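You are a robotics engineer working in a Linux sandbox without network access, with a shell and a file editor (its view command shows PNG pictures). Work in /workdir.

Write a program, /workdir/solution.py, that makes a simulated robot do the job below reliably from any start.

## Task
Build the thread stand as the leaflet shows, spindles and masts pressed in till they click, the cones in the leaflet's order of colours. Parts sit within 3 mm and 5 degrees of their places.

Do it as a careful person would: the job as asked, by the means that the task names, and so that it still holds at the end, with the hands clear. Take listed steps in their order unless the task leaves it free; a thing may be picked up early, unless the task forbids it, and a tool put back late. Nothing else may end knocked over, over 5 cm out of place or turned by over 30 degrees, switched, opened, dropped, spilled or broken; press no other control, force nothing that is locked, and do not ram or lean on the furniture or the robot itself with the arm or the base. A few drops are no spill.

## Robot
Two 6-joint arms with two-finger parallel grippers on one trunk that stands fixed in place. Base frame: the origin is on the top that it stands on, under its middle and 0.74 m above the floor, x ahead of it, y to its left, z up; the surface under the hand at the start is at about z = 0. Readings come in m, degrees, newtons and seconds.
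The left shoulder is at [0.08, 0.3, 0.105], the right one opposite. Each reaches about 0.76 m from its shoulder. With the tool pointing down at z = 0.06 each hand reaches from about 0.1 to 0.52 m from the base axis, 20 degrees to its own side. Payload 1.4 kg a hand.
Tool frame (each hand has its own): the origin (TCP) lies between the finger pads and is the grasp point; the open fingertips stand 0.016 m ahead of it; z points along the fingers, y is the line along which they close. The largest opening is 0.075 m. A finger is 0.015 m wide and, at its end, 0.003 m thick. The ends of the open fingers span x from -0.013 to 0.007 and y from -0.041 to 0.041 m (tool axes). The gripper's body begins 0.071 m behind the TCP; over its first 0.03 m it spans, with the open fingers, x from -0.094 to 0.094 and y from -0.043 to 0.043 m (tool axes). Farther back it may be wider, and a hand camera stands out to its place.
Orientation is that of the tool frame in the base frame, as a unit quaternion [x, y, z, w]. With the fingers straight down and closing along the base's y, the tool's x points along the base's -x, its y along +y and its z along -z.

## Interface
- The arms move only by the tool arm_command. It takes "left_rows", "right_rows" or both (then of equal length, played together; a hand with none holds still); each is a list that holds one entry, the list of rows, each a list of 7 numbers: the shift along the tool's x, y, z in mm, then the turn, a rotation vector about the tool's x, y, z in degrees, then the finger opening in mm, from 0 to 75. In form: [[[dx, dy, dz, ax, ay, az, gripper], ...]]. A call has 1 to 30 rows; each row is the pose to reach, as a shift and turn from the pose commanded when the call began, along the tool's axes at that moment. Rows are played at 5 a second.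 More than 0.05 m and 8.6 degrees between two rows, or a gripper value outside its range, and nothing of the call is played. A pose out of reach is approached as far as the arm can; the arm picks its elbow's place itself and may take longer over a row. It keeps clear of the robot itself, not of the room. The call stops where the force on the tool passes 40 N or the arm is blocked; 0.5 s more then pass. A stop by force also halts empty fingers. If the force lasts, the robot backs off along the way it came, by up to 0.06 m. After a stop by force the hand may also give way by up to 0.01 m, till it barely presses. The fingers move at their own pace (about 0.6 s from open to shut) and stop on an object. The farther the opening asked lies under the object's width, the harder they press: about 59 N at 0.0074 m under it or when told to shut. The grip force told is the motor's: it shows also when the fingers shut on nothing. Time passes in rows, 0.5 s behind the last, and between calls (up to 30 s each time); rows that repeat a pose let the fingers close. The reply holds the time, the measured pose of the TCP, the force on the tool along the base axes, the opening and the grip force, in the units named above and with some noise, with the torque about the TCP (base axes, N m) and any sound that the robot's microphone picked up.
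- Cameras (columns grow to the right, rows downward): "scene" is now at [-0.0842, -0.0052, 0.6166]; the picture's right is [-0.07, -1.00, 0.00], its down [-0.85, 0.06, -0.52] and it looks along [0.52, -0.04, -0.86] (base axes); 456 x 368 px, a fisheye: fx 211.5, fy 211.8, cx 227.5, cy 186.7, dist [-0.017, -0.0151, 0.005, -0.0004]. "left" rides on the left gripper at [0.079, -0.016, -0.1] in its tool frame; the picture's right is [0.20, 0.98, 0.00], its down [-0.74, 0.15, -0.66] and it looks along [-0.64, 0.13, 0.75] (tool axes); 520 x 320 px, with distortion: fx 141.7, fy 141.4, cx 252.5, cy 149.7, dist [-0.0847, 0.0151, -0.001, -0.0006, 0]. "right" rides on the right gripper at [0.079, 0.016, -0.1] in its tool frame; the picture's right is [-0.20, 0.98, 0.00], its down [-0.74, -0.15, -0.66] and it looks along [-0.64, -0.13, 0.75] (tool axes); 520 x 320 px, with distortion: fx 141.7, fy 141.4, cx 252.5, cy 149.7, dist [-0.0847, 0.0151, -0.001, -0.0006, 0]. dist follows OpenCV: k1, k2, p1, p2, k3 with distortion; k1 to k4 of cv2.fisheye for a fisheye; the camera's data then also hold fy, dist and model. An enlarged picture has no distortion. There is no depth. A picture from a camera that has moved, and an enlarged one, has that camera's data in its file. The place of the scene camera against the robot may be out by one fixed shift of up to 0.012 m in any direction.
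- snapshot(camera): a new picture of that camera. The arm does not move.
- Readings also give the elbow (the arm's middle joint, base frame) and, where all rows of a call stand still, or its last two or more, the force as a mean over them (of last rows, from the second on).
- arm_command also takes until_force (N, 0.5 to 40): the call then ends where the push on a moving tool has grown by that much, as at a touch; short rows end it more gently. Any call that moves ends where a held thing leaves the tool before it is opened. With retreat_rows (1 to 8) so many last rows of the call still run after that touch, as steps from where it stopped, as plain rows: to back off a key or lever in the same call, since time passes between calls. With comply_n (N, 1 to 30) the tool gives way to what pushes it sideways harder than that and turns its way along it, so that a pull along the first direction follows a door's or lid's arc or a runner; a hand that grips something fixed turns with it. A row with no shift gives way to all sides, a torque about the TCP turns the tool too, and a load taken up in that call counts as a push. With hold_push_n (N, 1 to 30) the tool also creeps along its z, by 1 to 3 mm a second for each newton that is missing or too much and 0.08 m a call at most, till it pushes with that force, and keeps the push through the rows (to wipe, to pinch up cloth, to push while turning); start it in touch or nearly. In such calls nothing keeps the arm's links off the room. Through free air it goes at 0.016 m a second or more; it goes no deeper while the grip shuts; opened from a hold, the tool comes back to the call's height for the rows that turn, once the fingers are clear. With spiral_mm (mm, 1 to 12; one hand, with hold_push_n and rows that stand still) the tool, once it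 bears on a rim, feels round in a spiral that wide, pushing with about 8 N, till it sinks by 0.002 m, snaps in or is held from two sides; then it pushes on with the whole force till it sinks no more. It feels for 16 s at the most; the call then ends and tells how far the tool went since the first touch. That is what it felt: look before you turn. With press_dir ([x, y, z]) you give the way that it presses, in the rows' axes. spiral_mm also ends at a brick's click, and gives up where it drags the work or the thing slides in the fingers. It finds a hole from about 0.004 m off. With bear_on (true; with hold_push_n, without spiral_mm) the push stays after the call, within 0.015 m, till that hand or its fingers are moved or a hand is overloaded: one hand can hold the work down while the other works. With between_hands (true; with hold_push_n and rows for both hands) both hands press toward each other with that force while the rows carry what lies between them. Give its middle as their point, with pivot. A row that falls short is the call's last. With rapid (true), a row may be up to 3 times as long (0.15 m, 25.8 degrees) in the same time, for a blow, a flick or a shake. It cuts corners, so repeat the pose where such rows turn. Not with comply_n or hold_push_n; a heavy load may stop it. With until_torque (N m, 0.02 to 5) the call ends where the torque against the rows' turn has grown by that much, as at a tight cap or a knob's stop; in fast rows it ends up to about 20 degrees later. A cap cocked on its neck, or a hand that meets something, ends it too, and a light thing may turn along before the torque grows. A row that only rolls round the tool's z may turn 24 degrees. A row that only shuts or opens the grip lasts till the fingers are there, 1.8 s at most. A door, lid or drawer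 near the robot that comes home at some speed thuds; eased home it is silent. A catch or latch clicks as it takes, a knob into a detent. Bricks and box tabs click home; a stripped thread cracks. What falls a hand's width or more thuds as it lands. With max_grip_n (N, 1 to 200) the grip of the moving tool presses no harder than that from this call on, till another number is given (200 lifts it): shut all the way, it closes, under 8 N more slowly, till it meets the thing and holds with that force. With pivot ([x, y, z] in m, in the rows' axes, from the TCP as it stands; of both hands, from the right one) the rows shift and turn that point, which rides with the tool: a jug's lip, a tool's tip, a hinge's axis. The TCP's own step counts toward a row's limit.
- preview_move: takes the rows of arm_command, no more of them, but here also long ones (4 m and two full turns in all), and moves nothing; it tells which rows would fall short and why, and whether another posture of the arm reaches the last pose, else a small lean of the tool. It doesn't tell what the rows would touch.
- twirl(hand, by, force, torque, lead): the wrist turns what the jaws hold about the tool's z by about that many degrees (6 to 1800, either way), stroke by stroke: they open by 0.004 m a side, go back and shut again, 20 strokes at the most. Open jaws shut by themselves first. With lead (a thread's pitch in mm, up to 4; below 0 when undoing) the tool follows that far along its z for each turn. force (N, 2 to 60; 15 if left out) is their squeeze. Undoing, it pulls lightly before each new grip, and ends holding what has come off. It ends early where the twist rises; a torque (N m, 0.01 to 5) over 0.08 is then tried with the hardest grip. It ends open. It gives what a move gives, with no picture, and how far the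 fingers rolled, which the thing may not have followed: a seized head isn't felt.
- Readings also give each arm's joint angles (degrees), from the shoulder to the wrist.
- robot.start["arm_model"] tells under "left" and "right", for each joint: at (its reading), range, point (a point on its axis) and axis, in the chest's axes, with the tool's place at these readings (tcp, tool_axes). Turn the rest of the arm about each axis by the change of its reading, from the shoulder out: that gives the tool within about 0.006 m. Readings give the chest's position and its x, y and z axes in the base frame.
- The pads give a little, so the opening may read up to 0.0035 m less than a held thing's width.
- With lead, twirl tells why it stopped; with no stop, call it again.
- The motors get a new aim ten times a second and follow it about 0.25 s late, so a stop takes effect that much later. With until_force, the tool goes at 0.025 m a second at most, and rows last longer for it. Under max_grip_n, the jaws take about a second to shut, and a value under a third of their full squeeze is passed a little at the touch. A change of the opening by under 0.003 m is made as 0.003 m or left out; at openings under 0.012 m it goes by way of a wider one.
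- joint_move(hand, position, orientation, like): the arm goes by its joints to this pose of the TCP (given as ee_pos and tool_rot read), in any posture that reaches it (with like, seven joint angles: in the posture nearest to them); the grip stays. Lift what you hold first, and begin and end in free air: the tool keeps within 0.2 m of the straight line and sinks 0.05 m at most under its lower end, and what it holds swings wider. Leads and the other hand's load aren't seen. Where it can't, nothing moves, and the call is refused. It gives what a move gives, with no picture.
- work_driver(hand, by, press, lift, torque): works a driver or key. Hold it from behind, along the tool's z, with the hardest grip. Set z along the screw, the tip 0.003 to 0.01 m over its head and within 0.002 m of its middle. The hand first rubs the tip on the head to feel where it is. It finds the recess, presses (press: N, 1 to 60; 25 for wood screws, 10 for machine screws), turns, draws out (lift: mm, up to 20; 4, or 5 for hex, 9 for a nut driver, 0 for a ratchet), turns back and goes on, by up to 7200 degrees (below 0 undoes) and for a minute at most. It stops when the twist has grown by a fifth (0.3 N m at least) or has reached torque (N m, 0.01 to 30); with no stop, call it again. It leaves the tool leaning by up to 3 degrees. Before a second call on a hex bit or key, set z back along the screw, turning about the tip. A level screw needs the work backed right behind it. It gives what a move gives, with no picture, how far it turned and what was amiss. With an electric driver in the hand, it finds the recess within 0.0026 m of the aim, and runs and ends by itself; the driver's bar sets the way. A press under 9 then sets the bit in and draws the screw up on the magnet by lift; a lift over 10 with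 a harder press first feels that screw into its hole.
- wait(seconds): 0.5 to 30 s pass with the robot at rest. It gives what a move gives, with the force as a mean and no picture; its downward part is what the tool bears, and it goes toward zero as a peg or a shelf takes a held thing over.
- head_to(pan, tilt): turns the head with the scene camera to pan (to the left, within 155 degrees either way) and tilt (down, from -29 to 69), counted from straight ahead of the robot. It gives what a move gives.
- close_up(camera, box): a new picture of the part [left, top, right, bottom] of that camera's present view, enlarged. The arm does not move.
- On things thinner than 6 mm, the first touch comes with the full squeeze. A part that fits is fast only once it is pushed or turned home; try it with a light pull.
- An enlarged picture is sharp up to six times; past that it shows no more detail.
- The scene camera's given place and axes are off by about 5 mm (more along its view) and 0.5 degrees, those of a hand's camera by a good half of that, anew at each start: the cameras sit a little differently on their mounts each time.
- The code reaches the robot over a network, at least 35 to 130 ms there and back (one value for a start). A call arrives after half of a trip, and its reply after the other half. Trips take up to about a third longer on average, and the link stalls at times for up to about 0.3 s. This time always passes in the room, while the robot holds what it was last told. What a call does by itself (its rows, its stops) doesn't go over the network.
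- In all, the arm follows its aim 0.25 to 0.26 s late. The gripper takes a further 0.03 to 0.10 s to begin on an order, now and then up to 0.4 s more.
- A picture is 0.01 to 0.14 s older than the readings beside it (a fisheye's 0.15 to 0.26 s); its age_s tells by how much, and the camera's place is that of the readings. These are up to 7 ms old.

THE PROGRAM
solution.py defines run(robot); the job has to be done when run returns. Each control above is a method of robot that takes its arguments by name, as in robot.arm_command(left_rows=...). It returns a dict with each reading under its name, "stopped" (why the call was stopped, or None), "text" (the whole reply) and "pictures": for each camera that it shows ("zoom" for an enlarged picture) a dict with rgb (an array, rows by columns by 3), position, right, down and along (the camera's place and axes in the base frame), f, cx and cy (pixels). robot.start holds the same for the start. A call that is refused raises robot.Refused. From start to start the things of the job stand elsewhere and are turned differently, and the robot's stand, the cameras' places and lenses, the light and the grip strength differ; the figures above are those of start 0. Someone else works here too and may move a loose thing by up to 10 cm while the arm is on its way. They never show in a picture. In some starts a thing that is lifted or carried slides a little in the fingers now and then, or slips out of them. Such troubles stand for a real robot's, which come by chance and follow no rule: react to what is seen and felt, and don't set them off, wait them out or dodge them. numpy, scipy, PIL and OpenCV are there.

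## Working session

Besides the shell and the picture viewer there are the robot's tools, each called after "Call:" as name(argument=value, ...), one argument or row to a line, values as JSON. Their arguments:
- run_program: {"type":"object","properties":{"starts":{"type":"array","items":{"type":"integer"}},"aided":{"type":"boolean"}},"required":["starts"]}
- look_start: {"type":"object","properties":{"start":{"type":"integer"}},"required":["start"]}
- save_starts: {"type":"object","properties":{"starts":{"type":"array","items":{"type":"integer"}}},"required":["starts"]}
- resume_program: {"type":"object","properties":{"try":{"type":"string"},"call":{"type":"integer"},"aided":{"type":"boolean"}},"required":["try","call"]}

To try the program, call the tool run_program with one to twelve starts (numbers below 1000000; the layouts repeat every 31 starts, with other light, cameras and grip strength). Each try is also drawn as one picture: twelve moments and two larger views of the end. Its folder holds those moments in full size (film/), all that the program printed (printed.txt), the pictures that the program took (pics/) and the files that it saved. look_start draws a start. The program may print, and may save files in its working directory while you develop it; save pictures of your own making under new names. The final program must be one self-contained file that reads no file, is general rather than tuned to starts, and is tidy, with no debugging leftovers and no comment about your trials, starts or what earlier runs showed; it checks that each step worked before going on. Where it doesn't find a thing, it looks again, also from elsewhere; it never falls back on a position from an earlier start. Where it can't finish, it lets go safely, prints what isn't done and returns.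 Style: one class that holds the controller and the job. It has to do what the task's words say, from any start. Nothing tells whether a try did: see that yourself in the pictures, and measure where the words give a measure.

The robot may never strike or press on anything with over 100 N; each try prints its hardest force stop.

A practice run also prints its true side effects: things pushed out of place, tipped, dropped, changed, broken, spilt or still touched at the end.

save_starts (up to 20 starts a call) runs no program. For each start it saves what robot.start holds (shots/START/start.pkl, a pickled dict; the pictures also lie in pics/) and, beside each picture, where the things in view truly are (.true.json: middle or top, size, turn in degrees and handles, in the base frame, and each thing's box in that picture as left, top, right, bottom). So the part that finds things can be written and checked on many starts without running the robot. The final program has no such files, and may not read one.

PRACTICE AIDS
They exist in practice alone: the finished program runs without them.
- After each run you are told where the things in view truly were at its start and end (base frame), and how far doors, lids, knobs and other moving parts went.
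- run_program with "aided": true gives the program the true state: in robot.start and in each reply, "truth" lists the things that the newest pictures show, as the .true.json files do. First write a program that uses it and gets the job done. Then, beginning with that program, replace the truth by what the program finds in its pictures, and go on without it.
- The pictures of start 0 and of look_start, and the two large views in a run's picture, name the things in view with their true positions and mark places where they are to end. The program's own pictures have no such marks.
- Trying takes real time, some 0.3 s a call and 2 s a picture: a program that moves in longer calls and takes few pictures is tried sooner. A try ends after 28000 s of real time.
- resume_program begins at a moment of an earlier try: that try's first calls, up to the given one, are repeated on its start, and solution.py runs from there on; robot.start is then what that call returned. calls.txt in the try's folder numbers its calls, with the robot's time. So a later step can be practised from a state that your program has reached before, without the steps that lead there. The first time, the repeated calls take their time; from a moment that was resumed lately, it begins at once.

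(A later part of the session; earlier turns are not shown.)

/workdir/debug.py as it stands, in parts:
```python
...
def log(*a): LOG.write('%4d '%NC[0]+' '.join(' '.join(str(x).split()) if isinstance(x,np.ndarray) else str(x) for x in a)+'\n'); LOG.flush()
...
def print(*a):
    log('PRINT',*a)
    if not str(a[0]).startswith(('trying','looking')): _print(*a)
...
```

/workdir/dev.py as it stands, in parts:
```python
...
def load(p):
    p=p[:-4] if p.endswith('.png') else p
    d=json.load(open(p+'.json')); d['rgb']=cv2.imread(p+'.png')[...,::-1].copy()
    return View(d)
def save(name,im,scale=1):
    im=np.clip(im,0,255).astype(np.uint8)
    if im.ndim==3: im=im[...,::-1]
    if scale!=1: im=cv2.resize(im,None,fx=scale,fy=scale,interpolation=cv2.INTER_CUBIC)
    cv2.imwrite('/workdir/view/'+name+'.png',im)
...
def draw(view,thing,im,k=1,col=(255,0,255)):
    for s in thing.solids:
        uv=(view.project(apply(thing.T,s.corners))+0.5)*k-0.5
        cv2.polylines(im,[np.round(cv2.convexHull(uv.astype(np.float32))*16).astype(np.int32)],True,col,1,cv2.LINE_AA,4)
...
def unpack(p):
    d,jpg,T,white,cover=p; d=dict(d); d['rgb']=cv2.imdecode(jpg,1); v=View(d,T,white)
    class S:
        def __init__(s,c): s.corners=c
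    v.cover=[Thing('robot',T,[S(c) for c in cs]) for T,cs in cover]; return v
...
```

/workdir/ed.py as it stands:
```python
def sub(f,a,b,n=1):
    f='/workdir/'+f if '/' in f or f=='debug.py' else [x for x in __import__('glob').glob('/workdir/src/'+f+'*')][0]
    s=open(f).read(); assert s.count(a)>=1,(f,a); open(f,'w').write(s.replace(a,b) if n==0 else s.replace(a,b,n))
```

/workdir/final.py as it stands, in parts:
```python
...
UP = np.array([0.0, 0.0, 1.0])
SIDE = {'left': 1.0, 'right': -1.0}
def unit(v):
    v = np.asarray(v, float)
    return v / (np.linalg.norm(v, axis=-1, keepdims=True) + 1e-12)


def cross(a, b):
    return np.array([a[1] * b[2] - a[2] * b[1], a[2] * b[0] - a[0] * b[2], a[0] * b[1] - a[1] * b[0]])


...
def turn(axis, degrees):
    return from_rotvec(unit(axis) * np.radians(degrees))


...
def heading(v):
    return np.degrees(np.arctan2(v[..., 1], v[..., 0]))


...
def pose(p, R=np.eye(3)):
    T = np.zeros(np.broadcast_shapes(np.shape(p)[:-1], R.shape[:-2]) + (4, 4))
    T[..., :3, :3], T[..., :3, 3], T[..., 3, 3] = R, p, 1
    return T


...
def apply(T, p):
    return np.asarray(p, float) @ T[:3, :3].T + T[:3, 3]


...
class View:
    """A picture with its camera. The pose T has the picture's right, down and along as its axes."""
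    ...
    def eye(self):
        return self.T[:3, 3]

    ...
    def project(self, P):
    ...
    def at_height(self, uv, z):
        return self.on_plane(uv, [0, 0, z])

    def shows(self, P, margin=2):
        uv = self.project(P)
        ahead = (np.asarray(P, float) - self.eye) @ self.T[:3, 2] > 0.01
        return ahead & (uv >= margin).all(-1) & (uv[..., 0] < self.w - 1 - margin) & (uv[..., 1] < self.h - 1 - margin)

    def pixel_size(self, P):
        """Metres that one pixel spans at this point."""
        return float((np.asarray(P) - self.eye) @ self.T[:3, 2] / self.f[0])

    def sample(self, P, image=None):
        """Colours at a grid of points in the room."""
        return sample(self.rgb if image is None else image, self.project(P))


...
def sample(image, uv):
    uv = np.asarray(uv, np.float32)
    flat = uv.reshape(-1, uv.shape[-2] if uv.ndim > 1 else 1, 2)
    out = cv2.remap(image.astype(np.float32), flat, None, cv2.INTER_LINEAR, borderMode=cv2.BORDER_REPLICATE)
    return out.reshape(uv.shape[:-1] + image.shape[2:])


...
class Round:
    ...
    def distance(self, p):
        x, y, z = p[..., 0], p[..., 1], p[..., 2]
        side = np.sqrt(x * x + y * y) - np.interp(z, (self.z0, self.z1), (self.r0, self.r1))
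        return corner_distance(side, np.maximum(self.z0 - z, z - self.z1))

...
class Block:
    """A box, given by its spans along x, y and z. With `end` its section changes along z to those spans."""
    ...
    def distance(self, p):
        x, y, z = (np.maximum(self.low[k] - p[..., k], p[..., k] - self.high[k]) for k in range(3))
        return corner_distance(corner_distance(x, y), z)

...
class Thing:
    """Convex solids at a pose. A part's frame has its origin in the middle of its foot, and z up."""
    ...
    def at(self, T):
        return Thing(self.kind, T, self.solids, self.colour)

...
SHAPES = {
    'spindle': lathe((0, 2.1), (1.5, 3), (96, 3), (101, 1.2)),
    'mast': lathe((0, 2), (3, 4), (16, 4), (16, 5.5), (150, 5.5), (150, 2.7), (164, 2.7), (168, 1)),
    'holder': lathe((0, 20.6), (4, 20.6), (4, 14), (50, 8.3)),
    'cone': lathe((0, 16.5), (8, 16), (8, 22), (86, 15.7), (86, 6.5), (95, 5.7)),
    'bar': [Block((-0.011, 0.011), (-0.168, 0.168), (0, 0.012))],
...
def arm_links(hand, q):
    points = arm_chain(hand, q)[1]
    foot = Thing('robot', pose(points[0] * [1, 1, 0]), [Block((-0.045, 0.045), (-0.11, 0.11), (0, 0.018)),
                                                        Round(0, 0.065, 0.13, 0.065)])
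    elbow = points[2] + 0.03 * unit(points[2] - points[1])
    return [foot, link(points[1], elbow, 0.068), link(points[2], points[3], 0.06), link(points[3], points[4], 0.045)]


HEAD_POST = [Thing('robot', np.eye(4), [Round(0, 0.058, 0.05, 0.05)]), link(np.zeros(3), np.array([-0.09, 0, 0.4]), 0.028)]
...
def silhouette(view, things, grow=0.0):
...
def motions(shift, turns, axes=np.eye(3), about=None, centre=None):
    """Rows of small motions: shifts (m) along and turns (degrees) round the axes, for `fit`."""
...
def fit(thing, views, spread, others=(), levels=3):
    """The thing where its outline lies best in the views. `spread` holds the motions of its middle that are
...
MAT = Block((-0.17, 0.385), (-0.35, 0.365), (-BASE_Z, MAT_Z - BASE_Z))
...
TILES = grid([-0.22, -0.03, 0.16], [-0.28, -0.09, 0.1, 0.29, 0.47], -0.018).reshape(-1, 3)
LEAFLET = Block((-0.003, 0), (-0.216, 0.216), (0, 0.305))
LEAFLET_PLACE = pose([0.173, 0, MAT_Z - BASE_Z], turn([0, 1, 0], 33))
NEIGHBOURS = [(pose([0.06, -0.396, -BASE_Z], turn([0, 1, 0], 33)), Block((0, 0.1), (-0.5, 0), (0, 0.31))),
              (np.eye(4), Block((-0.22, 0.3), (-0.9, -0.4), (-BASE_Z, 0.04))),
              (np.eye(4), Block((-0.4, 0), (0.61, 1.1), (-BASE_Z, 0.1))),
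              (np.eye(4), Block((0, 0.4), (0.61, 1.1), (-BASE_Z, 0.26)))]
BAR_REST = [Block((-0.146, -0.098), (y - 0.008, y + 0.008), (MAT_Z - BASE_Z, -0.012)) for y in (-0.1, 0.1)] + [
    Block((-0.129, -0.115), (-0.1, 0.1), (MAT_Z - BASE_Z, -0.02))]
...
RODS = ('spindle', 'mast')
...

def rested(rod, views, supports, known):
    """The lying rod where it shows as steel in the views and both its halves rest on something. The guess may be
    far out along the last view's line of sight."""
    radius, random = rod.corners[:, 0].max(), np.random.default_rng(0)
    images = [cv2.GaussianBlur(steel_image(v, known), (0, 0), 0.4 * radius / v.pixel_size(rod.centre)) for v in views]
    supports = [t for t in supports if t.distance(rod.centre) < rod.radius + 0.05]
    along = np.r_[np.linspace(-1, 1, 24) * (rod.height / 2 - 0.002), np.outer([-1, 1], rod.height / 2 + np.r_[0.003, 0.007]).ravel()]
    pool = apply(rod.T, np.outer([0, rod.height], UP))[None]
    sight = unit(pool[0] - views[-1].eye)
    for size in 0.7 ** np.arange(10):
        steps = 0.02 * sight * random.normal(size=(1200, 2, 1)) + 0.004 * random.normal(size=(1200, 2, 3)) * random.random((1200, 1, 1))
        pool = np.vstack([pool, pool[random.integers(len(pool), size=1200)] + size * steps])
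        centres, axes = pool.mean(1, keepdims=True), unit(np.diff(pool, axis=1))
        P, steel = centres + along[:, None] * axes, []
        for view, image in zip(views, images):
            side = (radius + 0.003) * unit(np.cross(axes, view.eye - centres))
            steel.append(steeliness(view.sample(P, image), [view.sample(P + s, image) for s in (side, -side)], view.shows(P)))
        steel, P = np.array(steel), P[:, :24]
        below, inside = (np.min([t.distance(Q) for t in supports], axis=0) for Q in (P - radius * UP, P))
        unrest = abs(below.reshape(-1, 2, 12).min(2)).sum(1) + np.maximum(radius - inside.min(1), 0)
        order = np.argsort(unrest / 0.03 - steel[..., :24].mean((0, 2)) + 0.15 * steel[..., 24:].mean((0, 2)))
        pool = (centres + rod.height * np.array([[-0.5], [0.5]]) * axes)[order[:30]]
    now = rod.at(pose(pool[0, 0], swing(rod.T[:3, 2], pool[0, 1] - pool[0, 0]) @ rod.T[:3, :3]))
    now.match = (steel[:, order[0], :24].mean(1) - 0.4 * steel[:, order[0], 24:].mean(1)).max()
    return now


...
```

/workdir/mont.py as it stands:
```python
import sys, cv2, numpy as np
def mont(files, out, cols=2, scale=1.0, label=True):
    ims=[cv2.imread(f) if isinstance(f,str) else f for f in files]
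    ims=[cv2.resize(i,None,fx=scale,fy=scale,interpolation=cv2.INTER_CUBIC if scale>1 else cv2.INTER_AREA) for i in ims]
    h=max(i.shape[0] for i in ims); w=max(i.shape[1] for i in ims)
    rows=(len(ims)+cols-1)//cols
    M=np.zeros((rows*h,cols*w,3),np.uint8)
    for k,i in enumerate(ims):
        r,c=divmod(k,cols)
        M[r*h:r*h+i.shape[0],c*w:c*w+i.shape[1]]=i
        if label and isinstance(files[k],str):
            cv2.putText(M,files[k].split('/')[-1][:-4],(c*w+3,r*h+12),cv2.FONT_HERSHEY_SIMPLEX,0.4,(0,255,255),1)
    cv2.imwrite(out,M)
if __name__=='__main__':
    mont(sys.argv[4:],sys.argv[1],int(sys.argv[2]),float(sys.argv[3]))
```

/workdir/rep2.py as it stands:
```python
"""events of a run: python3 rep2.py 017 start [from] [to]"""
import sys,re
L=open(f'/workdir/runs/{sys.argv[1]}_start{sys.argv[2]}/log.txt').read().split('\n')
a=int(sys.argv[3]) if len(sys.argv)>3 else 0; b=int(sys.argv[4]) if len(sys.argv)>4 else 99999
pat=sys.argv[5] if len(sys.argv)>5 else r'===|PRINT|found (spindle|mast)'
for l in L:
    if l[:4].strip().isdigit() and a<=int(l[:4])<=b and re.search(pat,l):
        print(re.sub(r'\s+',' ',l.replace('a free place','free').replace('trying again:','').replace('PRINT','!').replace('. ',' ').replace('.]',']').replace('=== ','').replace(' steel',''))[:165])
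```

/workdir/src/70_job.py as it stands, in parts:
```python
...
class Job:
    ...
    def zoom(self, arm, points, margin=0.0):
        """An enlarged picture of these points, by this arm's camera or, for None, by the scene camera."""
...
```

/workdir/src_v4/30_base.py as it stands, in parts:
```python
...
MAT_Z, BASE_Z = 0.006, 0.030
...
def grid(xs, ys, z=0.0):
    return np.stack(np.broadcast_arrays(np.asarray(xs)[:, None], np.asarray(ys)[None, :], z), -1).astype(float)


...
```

View /workdir/view/m.png

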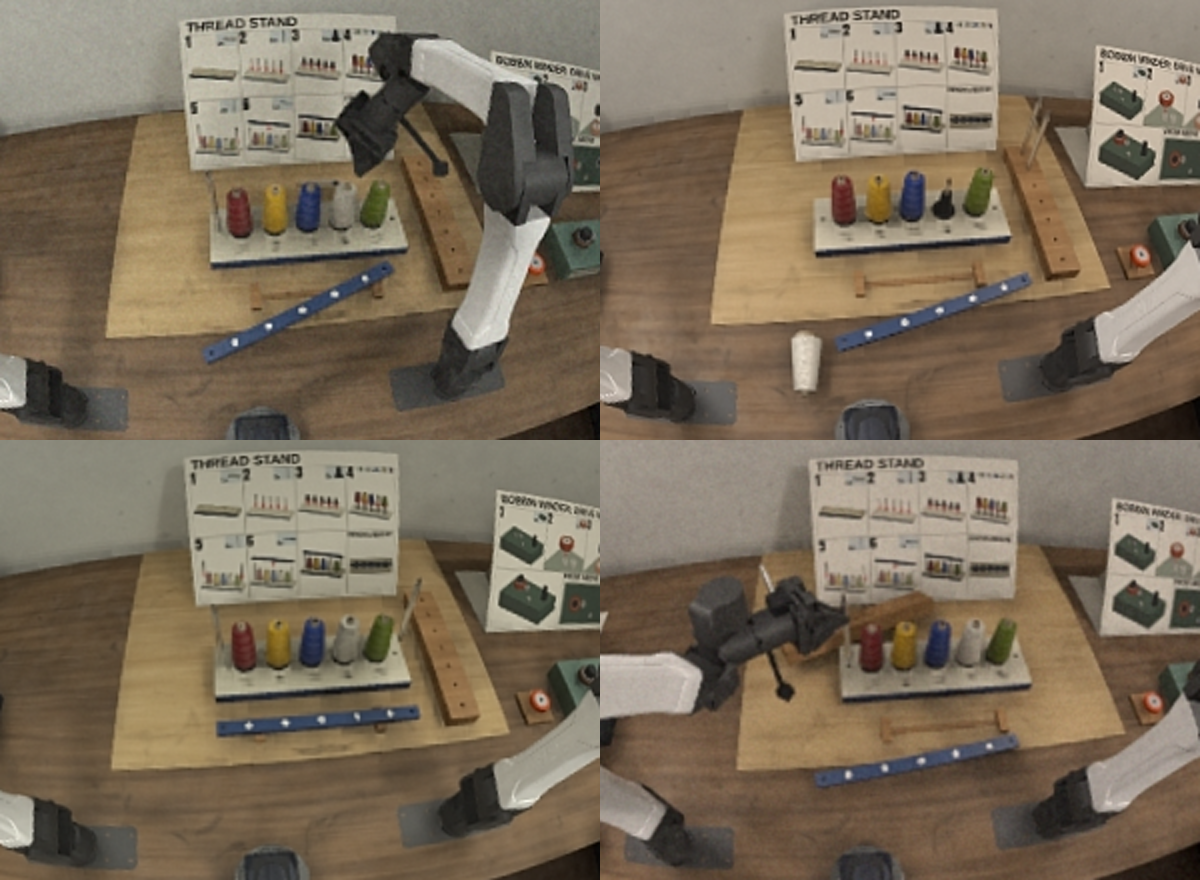

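```bash
cd /workdir && python3 rep2.py 018 74 0 9999 'PRINT|=== +mast|thud' | cut -c1-170 | head -12; n=$(grep -n "=== *mast" runs/018_start74/log.txt | head -1 | cut -d: -f1); sed -n "$n,+42p" runs/018_start74/log.txt | sed 's/\. / /g; s/  */ /g' | cut -c1-150
```

```text
 616 mast -> mast 1 0s cost 1.0 right [ 444 -403 104] lean 0 grip 25/115 | take 0.1 p[ 444 -404 135] hd 0 tilt 25 open 35 | put 0.4 p[360 2 129] hd 70 tilt 25
1110 ! mast 1 does not go in
1111 ! the mast cannot be put down in this grip
1112 ! the mast cannot be put down in this grip
1113 ! the mast cannot be put down in this grip
1144 mast -> free 9s cost 11.6 left [517 129 12] lean 90 grip 120/107 | take 0.8 p[539 137 25] hd 20 tilt 30 open 35 | put 7.4 p[364 247 19] hd -0 tilt 30
1154 ! a mast is not where it was
1183 mast -> mast 1 9s cost 9.8 left [358 5 39] lean 87 grip 90/115 | take 6.1 p[380 26 54] hd -31 tilt 8 open 35 | put 0.9 p[352 12 129] hd -60 tilt 90
1687 ! mast 1 does not go in
1688 ! the mast cannot be put down in this grip
1689 ! the mast cannot be put down in this grip
1690 ! the mast cannot be put down in this grip
 616 === mast steel -> mast 1 0s cost 1.0 right [ 444 -403 104.] lean 0 grip 25/115 | take 0.1 p[ 444 -404 135.] hd 0 tilt 25 open 35 | put 0.4 p[360 
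 617 travel right p[ 412 -404 203.] hd 0 tilt 25 err [ 0.1 -2.1 -1.4] 0.1s
 618 reg True [-0.2 -0 -0.1] 0
 620 fit mast d [-0.2 -0.3 0.2] [1.2 4.3 0 ] m 0.66 s 0.68 dr [ 0.2 -0.4 0.1] nv 2 c [ 449.9 -405.6 103.9] lean 4.7 TE [-1.5 0.2 -0.1] 5
 621 glide [ 428.9 -406.6 186 ] err [1.1 0.4 0.5] F [-3 1.4 -1.9] w 34.3
 622 glide [ 447.8 -406.6 145.1] err [ 0.5 0 -0.3] F [ 1.6 -1.4 2.3] w 34.3
 623 glide [ 452.5 -406.6 134.9] err [-0.9 0.2 0.7] F [-1.7 -0.1 0.4] w 34.3
 623 settle 0 [ 0.9 -0.2 -0.7]
 624 fingers 10.0
 625 glide [ 451.7 -406.4 175.6] err [ 1.3 1.6 -5.9] F [-2.8 1.2 -7.3] w 10.0
 626 travel right p[360 1 164.] hd 70 tilt 25 err [16.2 9.3 3 ] 0.1s
 627 reg True [1.2 0.4 0.4] 4
 629 fit mast d [1.5 2.3 1.1] [ 1 -0.5 0.1] m 0.55 s 0.53 dr [ 0.1 -0.2 0.3] nv 2 c [380.2 13.6 136.7] lean 5.5 TE [-0.7 0.1 1.7] 5
 630 AIM mast 1
 631 reg True [ 0.1 2.4 -4.2] 51
 633 fit mast d [-1.5 -2.5 -1.8] [-0.6 0.4 -0 ] m 0.52 s 0.55 dr [-0 -0 0.] nv 2 c [379.3 14.2 131 ] lean 4.7 TE [-1.5 0.6 -4 ] 5
 634 glide [359.3 1.6 153.5] err [21.7 15.9 4.6] F [ 1.3 0 -1.9] w 10.0
 642 settle 8 [-19.4 -16 -5.3]
 643 reg False [0 0 0.] 51
 645 fit mast d [ 0.9 1.7 -1.4] [ 0.6 -0.3 0 ] m 0.51 s 0.56 dr [0.2 0.3 0.2] nv 2 c [375.3 14.7 124.8] lean 5.3 TE [-0.6 0.1 -5.2] 6
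 646 glide [359.1 1.3 155.1] err [20.8 17.7 8.3] F [ 0.8 1.4 -2 ] w 10.0
 654 settle 8 [-19 -16.8 -7.7]
 655 reg False [0 0 0.] 51
 657 fit mast d [0.8 1.9 0.9] [ 0.9 -0.4 0.1] m 0.54 s 0.55 dr [ 0 -0.2 -0 ] nv 2 c [374.8 15.5 129.5] lean 5.4 TE [-1.1 -0.1 -3.5] 5
 658 glide [359 1.2 154.3] err [19.6 18.2 7.7] F [3.2 1.7 0.6] w 10.0
 666 settle 8 [-17.3 -16 -8.1]
 667 reg False [0 0 0.] 460
 669 fit mast d [ 0.7 2.2 -0.2] [ 0.8 -0.2 0.2] m 0.55 s 0.56 dr [-0.1 0.1 -0 ] nv 2 c [373.7 16 128.8] lean 4.6 TE [-1.2 0.5 -4.2] 5
 670 glide [358.8 0.7 154.7] err [19.5 17.6 6.7] F [4.4 3.8 2.6] w 9.9
 678 settle 8 [-17.6 -15.7 -6.9]
 679 reg True [0.5 0.7 0.6] 2
 681 fit mast d [ 1.2 2.4 -0 ] [ 1.4 -0.7 -0 ] m 0.53 s 0.55 dr [ 0 -0.1 0.1] nv 2 c [374.8 15.9 128.4] lean 5.2 TE [-0.1 0.4 -4.6] 5
 682 glide [359.1 1.2 154.9] err [20 18.5 7.6] F [ 0.1 0.4 -0.7] w 9.9
 690 settle 8 [-18.6 -16.6 -4.9]
 691 dip [19.2 17.2 12.2] -> [19.6 16.9 8.8]
 692 glide [359.5 1.5 137.7] err [19 17.3 19 ] F [2.3 2.4 3.5] w 9.9
 693 glide [359.5 1.5 155.7] err [18.9 16.4 5.9] F [ 0.3 -0.3 -2.5] w 9.9
 694 AIM mast 1
 695 reg True [ 0 -0.2 -0.2] 0
 697 fit mast d [1.1 3.7 1.7] [ 1.5 -0.3 0.1] m 0.54 s 0.55 dr [-0 -0.1 -0.1] nv 2 c [374.9 15.5 129.1] lean 5.4 TE [ 0 -0 -2.9] 5
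 698 glide [358.2 0.2 153.5] err [19.7 18.8 7.8] F [0.7 0.4 0.2] w 9.9
 706 settle 8 [-18.5 -16.4 -6.3]
 707 reg False [0 0 0.] 230
```

```bash
cd /workdir && ls runs/018_start74/dbg | awk -F_ '$1>=616 && $1<=634' | grep jpg; ls runs/018_start74/film; python3 - <<'E'
from mont import mont
import glob
fs=[glob.glob(f'runs/018_start74/dbg/{c:04d}_*.jpg')[0] for c in (620,629)]
mont(fs,'view/m.png',1,0.8)
E
```

```text
0620_083_mast.jpg
0629_084_mast.jpg
0633_085_mast.jpg
00_0s.png
01_52s.png
02_122s.png
03_197s.png
04_310s.png
05_486s.png
06_755s.png
07_929s.png
08_1149s.png
09_1414s.png
10_1839s.png
11_2113s.png
```

View /workdir/view/m.png

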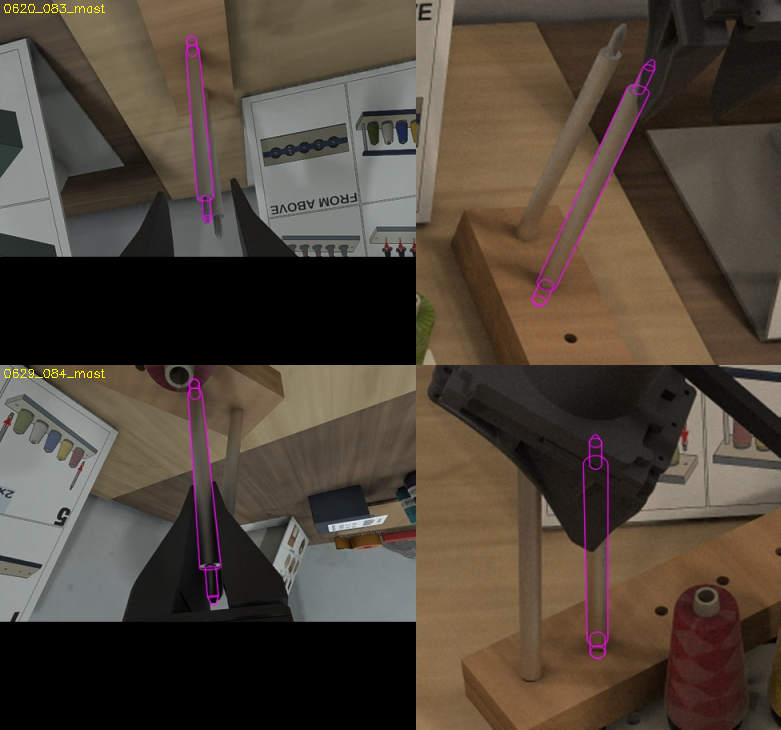

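```bash
cd /workdir && python3 rep2.py 018 80 0 9999 'PRINT|free|thud|track|lean (4[5-9]|[5-9][0-9]|1[0-9][0-9]) grip' | cut -c1-150 | head -30; echo; python3 rep2.py 018 81 200 470 'PRINT|===|dip|snap|track' | cut -c1-150 | head -20
```

```text
 171 ! FORCED DROP spindle p[ 368 -225 150] hd 34 tilt 14
 172 ! the held thing left the tool (forced)
 322 spindle -> spindle 5 1s cost 6.9 right [ 365 -272 35] lean 67 grip 70/88 | take 2.4 p[ 363 -244 63] hd 17 tilt 8 open 30 | put 1.6 p[ 345 -223 10
 327 ! a spindle is not where it was
 391 spindle -> spindle 5 24s cost 40.2 right [ 362 -353 3] lean 90 grip 70/88 | take 35.7 p[ 363 -316 19] hd -92 tilt 20 open 21 | put 1.6 p[ 345 -22
 396 ! a spindle is not where it was
 483 ! looking again: there is no way to take a spindle
 546 spindle -> spindle 5 27s cost 53.4 right [ 362 -358 3] lean 90 grip 60/91 | take 49.7 p[ 363 -317 19] hd -92 tilt 30 open 30 | put 1.1 p[ 345 -22
 562 ! a spindle is not where it was
 627 spindle -> spindle 5 25s cost 15.8 right [ 365 -267 33] lean 89 grip 70/88 | take 11.4 p[ 367 -230 49] hd -93 tilt 19 open 30 | put 1.5 p[ 345 -2
 632 ! a spindle is not where it was
 678 spindle -> free 20s cost 23.6 right [ 411 -199 35] lean 122 grip 120/42 | take 7.9 p[ 410 -198 51] hd -76 tilt 7 open 21 | put 11.2 p[255 152 23]
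 683 ! a spindle is not where it was
 748 spindle -> spindle 5 22s cost 42.9 right [ 362 -351 3] lean 90 grip 70/88 | take 38.5 p[ 363 -314 19] hd -92 tilt 20 open 21 | put 1.5 p[ 345 -22
 764 ! a spindle is not where it was
 851 ! looking again: there is no way to take a spindle
 914 spindle -> free 20s cost 31.4 right [ 361 -347 3] lean 90 grip 80/85 | take 21.0 p[ 362 -313 18] hd -92 tilt 10 open 21 | put 7.3 p[ 351 -358 105
 919 ! a spindle is not where it was
 984 spindle -> spindle 5 22s cost 58.0 right [ 362 -360 3] lean 90 grip 60/91 | take 54.2 p[ 365 -319 19] hd -105 tilt 31 open 30 | put 1.1 p[ 345 -2
 989 ! a spindle is not where it was
1017 spindle -> spindle 5 20s cost 19.1 left [ 377 -189 33] lean 90 grip 55/93 | take 15.5 p[ 392 -149 49] hd -111 tilt 35 open 30 | put 1.0 p[ 356 -1
1028 ! the left arm stopped: stopped in row 5 (left hand): the held thing left the tool; the commanded pose is now the measured one
1059 spindle -> spindle 5 18s cost 17.2 left [ 380 -179 33] lean 90 grip 55/93 | take 13.6 p[ 396 -139 49] hd -112 tilt 35 open 30 | put 1.0 p[ 356 -1
1275 ! spindle 5 does not go in
1340 ! the left arm stopped: stopped in row 2 (left hand): the arm was blocked; the commanded pose is now the measured one
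1347 track FAILED
1347 AIM free
1417 track [ -30.6 -96.8 -220.9]
1569 ! FORCED DROP holder p[422 82 161] hd -37 tilt 30
1570 ! the held thing left the tool (forced)

 214 dip [1 0.2 7.2] -> [ 0.3 -0.4 -4.1]
 218 TEXT ['heard: snap'] w 0.0751 0.0048
 225 spindle -> spindle 4 1s cost 2.8 right [ 406 -385 70] lean 0 grip 50/79 | take 0.0 p[ 390 -381 99] hd -12 tilt 50 open 30 | put 0.8 p[ 357 -203 9
 250 dip [1.1 0.6 7.1] -> [1 2.6 0.5]
 277 dip [ 1.1 -0.3 6 ] -> [ 1.6 -0.2 0.1]
 291 dip [0.1 1 9.1] -> [-0.5 2.7 -0.4]
 309 dip [ 1.5 -0.7 4.6] -> [-0.5 -0.8 -4.3]
 320 dip [1.5 0.7 7.9] -> [-1 0.8 -4.5]
 338 dip [ 1 -0.9 7.9] -> [-0.6 -0.8 -3.6]
 349 dip [-0.8 0.9 7.1] -> [-0.7 0.8 0.1]
 362 dip [ 2.1 -0.6 4.6] -> [ 1 0 -4.7]
 364 ! spindle 4 does not go in
 381 dip [1 0.4 8.9] -> [-0.7 -0.3 -4.2]
 399 dip [1.1 0.3 7.7] -> [-0.5 0.1 -4.5]
 417 dip [0.7 0.1 9.8] -> [-1.1 -0.2 -3.8]
 432 dip [ 1.7 -0.6 7.7] -> [ 1.2 -1 -1.4]
```

```bash
cd /workdir && cat > show.sh <<'E'
# show.sh RUN START FROM TO [grep-v pattern]
awk -v a=$3 -v b=$4 '$1+0>=a && $1+0<=b' runs/$1_start$2/log.txt | grep -Ev "${5:-zzzz}" | sed 's/\. / /g; s/\.\]/]/g; s/  */ /g' | cut -c1-${6:-135}
E
sh show.sh 018 81 292 324 'reg|settle'; echo; sh show.sh 018 80 1255 1350 'reg|settle|fit'
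```

```text
 292 glide [ 355.6 -203 94.3] err [1.7 1.5 5.3] F [ 0.9 -0.4 1.7] w 4.4
 293 glide [ 355.6 -203 112.3] err [-0.2 -0.3 -2.1] F [-0.2 0.7 -1.9] w 4.4
 294 AIM spindle 4
 297 fit spindle d [-0.1 -1.8 -0 ] [-1.5 0.3 -0.3] m 0.77 s 0.68 dr [ 0 0 -0] nv 2 c [ 366.8 -191.7 86.5] lean 1.7 TE [-0.9 0.2 0.5] 2
 308 fit spindle d [0 0 0] [ 0.1 -0.1 -0 ] m 0.75 s 0.67 dr [0 0 0] nv 2 c [ 369.2 -191.4 85.1] lean 0.7 TE [-0.6 0.5 0.1] 1
 309 dip [ 1.5 -0.7 4.6] -> [-0.5 -0.8 -4.3]
 310 glide [ 356.8 -204.2 93.9] err [2.1 1.2 4.9] F [ 1.8 -0.3 2.5] w 4.4
 311 glide [ 356.8 -204.2 111.9] err [-1.8 1 -1.4] F [ 0 0.3 -2 ] w 4.4
 312 AIM spindle 4
 315 fit spindle d [-1.3 -1.5 0.2] [-1 0.8 0.1] m 0.76 s 0.68 dr [ 0 0 -0] nv 2 c [ 366 -190.5 87.5] lean 1.3 TE [-0.7 0.4 0.5] 1
 316 glide [ 356.8 -202.4 110.1] err [-0.1 -0.2 1.2] F [1.5 0.2 2 ] w 4.4
 319 fit spindle d [-0 -0 -0.1] [-0.1 0.1 -0.1] m 0.78 s 0.70 dr [-0 0 -0] nv 2 c [ 368.3 -190.4 88.4] lean 1.0 TE [-0.4 0.5 0.4] 1
 320 dip [1.5 0.7 7.9] -> [-1 0.8 -4.5]
 321 glide [ 356.8 -202.5 93.5] err [1.3 0.9 4.8] F [ 0.8 -0.5 2.1] w 4.4
 322 glide [ 356.8 -202.5 111.5] err [-0 0.7 1.1] F [-0.3 -0.3 -2.8] w 4.4
 323 AIM spindle 4

1262 dip [-1.1 0.8 3.3] -> [-0.9 1 -3.5]
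1263 glide [ 353.8 -199.3 108.9] err [ 0.1 -3.3 6.3] F [ 1.4 -1.8 2.8] w 4.8
1264 glide [ 353.8 -199.3 126.9] err [ 0.3 0.3 -7.7] F [ 0.3 -0.1 -1.9] w 4.8
1265 AIM spindle 5
1269 glide [ 357.4 -201.4 123.9] err [-0.1 0.5 0.3] F [-2.2 1.7 -0.5] w 4.8
1273 dip [ 2 -0.8 6.8] -> [ 2 -0.9 2.6]
1274 glide [ 357.5 -201.4 108.3] err [ 3.7 -3.8 12.4] F [-2.2 1.2 3 ] w 4.8
1275 glide [ 357.5 -201.4 126.3] err [ 0.4 -0.6 -4.7] F [-0.8 0.3 -2.4] w 4.8
1275 PRINT trying again: spindle 5 does not go in
1277 travel left p[ 347 -206 136] hd -40 tilt 67 err [1.2 1.4 4 ] 0.0s
1281 AIM spindle 5
1285 glide [ 346.9 -205.6 126.8] err [0.6 0.9 2.3] F [-0.5 0 0.9] w 4.8
1290 dip [-0.3 -0.6 8.3] -> [-1.5 0.3 -3.9]
1291 glide [ 347 -205.7 109.9] err [-0.2 -1.1 4.8] F [-0.4 0 2.5] w 4.8
1292 glide [ 347 -205.7 127.9] err [-0.7 0.2 -8.5] F [-0.2 0.7 -1.7] w 4.8
1293 AIM spindle 5
1297 glide [ 346.7 -205.6 124.5] err [-0.5 0 -5.5] F [ 0 -1.9 -0.7] w 4.8
1337 dip [ 0.4 -0.7 4.7] -> [-0.2 -0.6 -4.5]
1338 glide [ 346.4 -205.4 110.2] err [ 0.9 -1.9 4.5] F [0.1 0.1 2.6] w 4.8
1339 press [-0.9 0.1 6.8] F [0.4 0.2 4.2] w 4.8
1340 TEXT ['stopped in row 2 (left hand): the arm was blocked; the commanded pose is now the measured one'] w 0.0048 0.0294
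1340 PRINT trying again: the left arm stopped: stopped in row 2 (left hand): the arm was blocked; the commanded pose is now the measure
1341 press [-8.4 8.5 6.2] F [ 0.8 -1.3 -5 ] w 4.8
1342 resync left True
1343 press [-64.5 -88.7 8.4] F [ 2.5 13.2 -2.3] w 4.8
1343 travel left p[ 238 -335 146] hd -99 tilt 68 err [ 53.3 33.6 -32.3] 0.1s
1347 track FAILED
1347 AIM a free place
```

```bash
cd /workdir && cat > t43.py <<'E'
import glob,re,numpy as np
def nums(s): return [float(x) for x in re.findall(r'-?\d+\.?\d*',s)]
R=[]
for f in sorted(glob.glob('runs/01[4-8]_start*/log.txt')):
    L=open(f).read().split('\n'); name=None
    for i,l in enumerate(L):
        if 'AIM' in l: name=l.split('AIM ')[1].split()[0]
        if ' dip ' in l and name in('spindle','mast') and 'glide' in L[i+1]:
            d=nums(l.split('->')[1]); e=nums(L[i+1].split('err')[1].split('F')[0]); F=nums(L[i+1].split('F')[1])
            nxt=' '.join(L[i+2:i+16]).split('AIM')[0].split('===')[0]
            R.append((name,d[2],e[2]-10,F[2],'snap' in nxt,'press' in nxt,f[5:16],np.hypot(d[0],d[1])))
for k in('spindle','mast'):
    print(k)
    for lo in np.arange(-11,4,1.0):
        S=[r for r in R if r[0]==k and lo<=r[2]<lo+1]
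        if S: print(' %5.0f n=%3d snap %3d pressed %3d  dip z med %.1f  F %.1f'%(lo,len(S),sum(r[4] for r in S),sum(r[5] for r in S),np.median([r[1] for r in S]),np.median([r[3] for r in S])), [('%.1f'%r[1],r[6][:3]+r[6][9:]) for r in S][:9] if -6<=lo<-1 and len(S)<30 else '')
E
python3 t43.py
```

```text
Traceback (most recent call last):
  File "/workdir/t43.py", line 9, in <module>
    d=nums(l.split('->')[1]); e=nums(L[i+1].split('err')[1].split('F')[0]); F=nums(L[i+1].split('F')[1])
           ~~~~~~~~~~~~~^^^
IndexError: list index out of range
```

```bash
cd /workdir && sed -i "s/if ' dip ' in l and name/if ' dip ' in l and '->' in l and name/" t43.py && python3 t43.py
```

```text
spindle
   -11 n= 62 snap   0 pressed  62  dip z med -4.8  F 0.5 
   -10 n= 39 snap   8 pressed  39  dip z med -3.8  F 0.7 
    -9 n= 27 snap  13 pressed  27  dip z med -4.4  F 1.1 
    -8 n= 27 snap  26 pressed  27  dip z med -4.3  F 2.4 
    -7 n= 37 snap  36 pressed  37  dip z med -4.5  F 3.0 
    -6 n= 21 snap   8 pressed   9  dip z med -4.1  F 3.3 [('-4.8', '01735'), ('-2.1', '01862'), ('-4.8', '01862'), ('-4.1', '01863'), ('-3.8', '01863'), ('-3.3', '01863'), ('-3.5', '01863'), ('-4.5', '01864'), ('-4.2', '01879')]
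    -5 n=  8 snap   0 pressed   0  dip z med -3.7  F 1.8 [('0.5', '01881'), ('-0.4', '01881'), ('-3.6', '01881'), ('-4.7', '01881'), ('-4.5', '01881'), ('-3.8', '01881'), ('-3.8', '01881'), ('-1.2', '01881')]
    -4 n=  4 snap   0 pressed   0  dip z med -3.0  F 3.9 [('-3.2', '01731'), ('-2.7', '01735'), ('-0.6', '01744'), ('-3.5', '01880')]
    -3 n=  4 snap   0 pressed   0  dip z med -2.0  F 3.9 [('-2.1', '01733'), ('-0.5', '01744'), ('-2.1', '01744'), ('-1.8', '01746')]
    -2 n= 26 snap   0 pressed   0  dip z med -1.1  F 6.5 [('-1.2', '01732'), ('-1.1', '01734'), ('-0.9', '01734'), ('-1.5', '01734'), ('-1.4', '01734'), ('-1.6', '01734'), ('-0.9', '01735'), ('-0.9', '01739'), ('-1.1', '01744')]
    -1 n= 43 snap   0 pressed   0  dip z med -0.3  F 6.3 
     0 n= 33 snap   0 pressed   0  dip z med 0.4  F 7.0 
     1 n=  4 snap   0 pressed   0  dip z med 1.4  F 6.0 
     2 n=  4 snap   0 pressed   0  dip z med 2.7  F 2.9 
mast
   -10 n=  2 snap   1 pressed   2  dip z med -4.9  F 1.2 
    -9 n=  1 snap   1 pressed   1  dip z med -2.6  F 1.2 
    -8 n=  5 snap   5 pressed   5  dip z med -3.8  F 1.3 
    -7 n=  7 snap   6 pressed   7  dip z med -3.2  F 2.1 
    -5 n=  1 snap   0 pressed   0  dip z med -1.7  F 2.5 [('-1.7', '01862')]
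    -4 n=  2 snap   0 pressed   0  dip z med -2.7  F 4.0 [('-3.4', '01862'), ('-2.0', '01872')]
    -3 n=  8 snap   0 pressed   0  dip z med -1.5  F 2.7 [('-2.2', '01862'), ('-0.4', '01862'), ('0.0', '01862'), ('-1.8', '01862'), ('-2.4', '01862'), ('-1.2', '01864'), ('0.4', '01872'), ('-2.3', '01874')]
    -2 n=  1 snap   0 pressed   0  dip z med -1.2  F 0.9 [('-1.2', '01862')]
     0 n=  1 snap   0 pressed   0  dip z med -0.2  F 3.2 
     1 n=  2 snap   0 pressed   0  dip z med 1.9  F 1.7 
     2 n=  2 snap   0 pressed   0  dip z med 2.0  F 2.4 
     3 n=  4 snap   0 pressed   0  dip z med 3.2  F 2.5 
```

```bash
cd /workdir && cp -r src src_v5 && cat > t44.py <<'E'
from dev import *
import re,time
def world(run,call):
    """things known and a scene view, from the last fit pickle before this call"""
    fs=[f for f in sorted(glob.glob(f'runs/{run}/dbg/*.pkl')) if int(f.split('/')[-1][:4])<=call]
    for p in fs[::-1]:
        th,spread,others,views=pickle.load(open(p,'rb'))
        if len(others)>8: break
    things=[Thing(k,T,colour=c) for k,c,T in others if k in SHAPES]; far=unpack(views[-1])
    bench=[t for t in things if t.kind=='base'][0].T
    fix=HEAD_POST+[arm_links(hand, np.array([98.0, 12.0, 55.0, 80.0, 0.0, 0.0]))[0] for hand in SIDE]+[Thing('ground', np.eye(4), [Block((-0.3, 1), (-1, 1), (-0.2, 0))]),
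          Thing('ground', bench, [MAT]), Thing('rest', bench, BAR_REST),Thing('leaflet', bench @ LEAFLET_PLACE, [LEAFLET])]+[Thing('leaflet', bench @ T, [block]) for T, block in NEIGHBOURS]
    return things,fix,bench,far
def zooms(run):
    return sorted(glob.glob(f'runs/{run}/pics/*zoom.png'),key=lambda f:int(f.split('/')[-1].split('_')[0]))
def last_tiles(run,far,bench,upto=None):
    out={}
    for f in zooms(run)[:upto][::-1]:
        d=json.load(open(f[:-4]+'.json'))
        if np.linalg.norm(np.array(d['position'])-far.data['position'])>0.002: continue
        v=View(load(f).data,far.T,far.white)
        c=v.at_height([v.w/2,v.h/2],0.012); P=apply(bench,TILES); k=np.argmin(np.linalg.norm(P-c,axis=1))
        if np.linalg.norm(P[k]-c)<0.06 and 0.25<v.pixel_size(P[k])*v.w<0.5 and k not in out: out[k]=(v,P[k])
        if len(out)==len(TILES): break
    return out
if __name__=='__main__':
    D={}
    for s,call in ((66,650),(76,490),(72,1160),(81,600),(64,2300),(68,970)):
        run=f'018_start{s}'; things,fix,bench,far=world(run,call); T=last_tiles(run,far,bench); print(s,len(T),[t.kind[:3] for t in things])
        D[s]=(things,fix,bench,T)
    ims=[]
    for s,p in ((66,[0.344,-0.335,0.08]),(76,[0.38,-0.345,0.08]),(72,[0.413,-0.282,0.09])):
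        T=D[s][3]; k=min(T,key=lambda k:np.linalg.norm(T[k][1]-p)); ims.append(T[k][0].rgb); print(T[k][0].rgb.shape,T[k][0].pixel_size(p))
    mont([i[...,::-1] for i in ims],'view/m.png',3,1.0)
E
python3 t44.py
```

```text
66 15 ['bas', 'spi', 'spi', 'spi', 'spi', 'bar', 'hol', 'hol', 'hol', 'hol', 'con', 'con', 'con', 'con', 'con', 'mas', 'mas', 'hol', 'rac']
76 15 ['bas', 'spi', 'spi', 'spi', 'spi', 'bar', 'hol', 'hol', 'hol', 'hol', 'hol', 'con', 'con', 'con', 'con', 'con', 'mas', 'mas', 'rac']
72 15 ['bas', 'spi', 'spi', 'spi', 'spi', 'spi', 'hol', 'hol', 'hol', 'hol', 'hol', 'con', 'con', 'con', 'con', 'con', 'mas', 'bar', 'rac']
81 15 ['bas', 'spi', 'spi', 'spi', 'spi', 'bar', 'hol', 'hol', 'hol', 'hol', 'hol', 'con', 'con', 'con', 'con', 'con', 'mas', 'mas', 'rac']
64 15 ['bas', 'spi', 'spi', 'spi', 'spi', 'spi', 'hol', 'hol', 'hol', 'hol', 'hol', 'con', 'con', 'con', 'con', 'con', 'mas', 'bar', 'rac']
68 15 ['bas', 'spi', 'spi', 'spi', 'spi', 'hol', 'hol', 'hol', 'hol', 'con', 'con', 'con', 'bar', 'con', 'mas', 'mas', 'con', 'rac']
(456, 456, 3) 0.000575557530301185
(456, 456, 3) 0.000597577220663058
(456, 456, 3) 0.0006084520941885566
```

View /workdir/view/m.png

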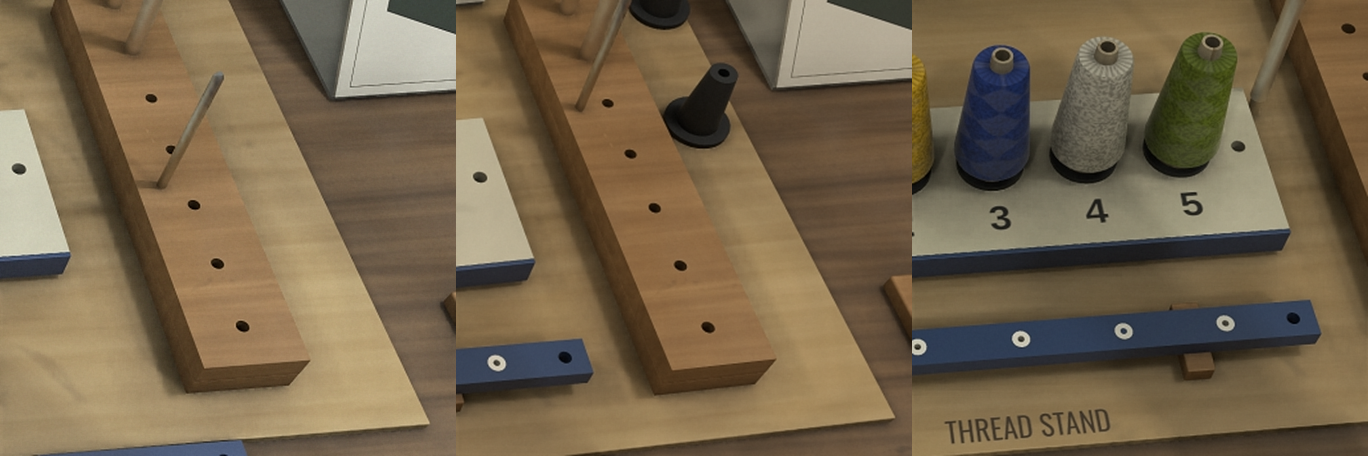

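```bash
cd /workdir && grep -n "^def grid" -A6 src/30_base.py; python3 - <<'E'
from ed import sub
sub('55','''def rested(rod''','''def upright_streaks(view, place, rod, known, floor):
    """The rod stood where two upright edges, as far apart as it is wide, show best round `place`."""
    radius, span = rod.corners[:, 0].max(), np.arange(-0.11, 0.11, 0.0008)
    feet = apply(pose(place * [1, 1, 0], turn(UP, heading(place - view.eye))), grid(span[::4], span))
    feet[..., 2] = floor(feet)
    side = unit(np.cross(UP, feet - view.eye))[..., None, :]
    P = feet[..., None, :] + np.outer(np.r_[np.linspace(0.1, 0.87, 14) * rod.height, -0.012, rod.height + 0.01], UP)
    image = np.log(cv2.GaussianBlur(view.rgb.astype(np.float32), (0, 0), 1.0) + 20)
    steps = [view.sample(P + s * (radius + 0.0008), image) - view.sample(P + s * (radius - 0.0008), image) for s in (side, -side)]
    edges = np.linalg.norm(steps, axis=-1)
    free = view.shows(P) * (1 - view.sample(P, silhouette(view, view.cover + known, 2)))
    both = 0.15 + (np.prod(edges / (edges + 0.08), axis=0) - 0.15) * free
    score = both[..., :-2].mean(-1) - 0.2 * both[..., -2:].mean(-1)
    peaks = np.argwhere((score == ndimage.maximum_filter(score, (15, 15))) & (score > 0.15))
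    out = [rod.at(pose(feet[i, j])) for i, j in sorted(peaks, key=lambda at: -score[tuple(at)])[:3]]
    for o, sc in zip(out, sorted(score[tuple(peaks.T)])[::-1]): o.match = sc
    return out


def rested(rod''')
E
cat > t45.py <<'E'
from t44 import *
R=[]
for s,call in ((66,650),(76,490),(72,1160),(81,600),(64,2300),(68,970)):
    run=f'018_start{s}'; things,fix,bench,far=world(run,call); T=last_tiles(run,far,bench)
    sup=[Thing('mat',bench,[MAT])]+[t for t in things if t.kind in('base','rack')]
    floor=lambda P: np.max([t.box[1,2]*(t.distance(P*[1,1,0]+MAT_Z*UP)<0.001) for t in sup],axis=0)
    known=[t for t in things+fix if t.kind not in('ground','base','rack','leaflet','rest')]; t0=time.time()
    for k,(v,place) in T.items():
        for kind in RODS:
            for g in upright_streaks(v,place,Thing(kind,np.eye(4)),known,floor):
                f=fit(g,[v],motions([0.005,0.001,0.0003],[0.5,0.5,0],turn(UP,heading(g.centre-v.eye))),things,2)
                R.append((g.match,f.match,f.seen,s,v,f))
    print(s,'%.0fs'%(time.time()-t0),len(R))
R.sort(key=lambda r:-r[0]); ims=[]
for sc,m,sn,s,v,th in R[:24]:
    im=v.rgb.copy(); draw(v,th,im,1,(0,255,0) if th.kind=='spindle' else (255,0,255)); c=th.centre; w=int(1.3*th.height/v.pixel_size(c))
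    im=cv2.resize(cv2.getRectSubPix(im,(w,w),tuple(map(float,np.clip(v.project(c),0,[v.w-1,v.h-1])))),(160,160),interpolation=cv2.INTER_AREA)
    cv2.putText(im,'%d %.2f %.2f %.2f'%(s,sc,m,sn),(2,12),0,0.42,(255,255,0)); ims.append(im)
while len(ims)%6: ims.append(ims[0]*0)
save('m',np.vstack([np.hstack(ims[k:k+6]) for k in range(0,len(ims),6)]))
E
python3 t45.py
```

```text
17:def grid(xs, ys, z=0.0):
18-    return np.stack(np.broadcast_arrays(np.asarray(xs)[:, None], np.asarray(ys)[None, :], z), -1).astype(float)
19-
20-
21-BASE_TOP = grid(np.linspace(BASE_FRONT, BASE_BACK, 6), np.linspace(-BASE_HALF, BASE_HALF, 18)).reshape(-1, 3)
22-
23-
66 8s 83
76 8s 166
72 8s 241
81 8s 324
64 8s 406
68 8s 481
```

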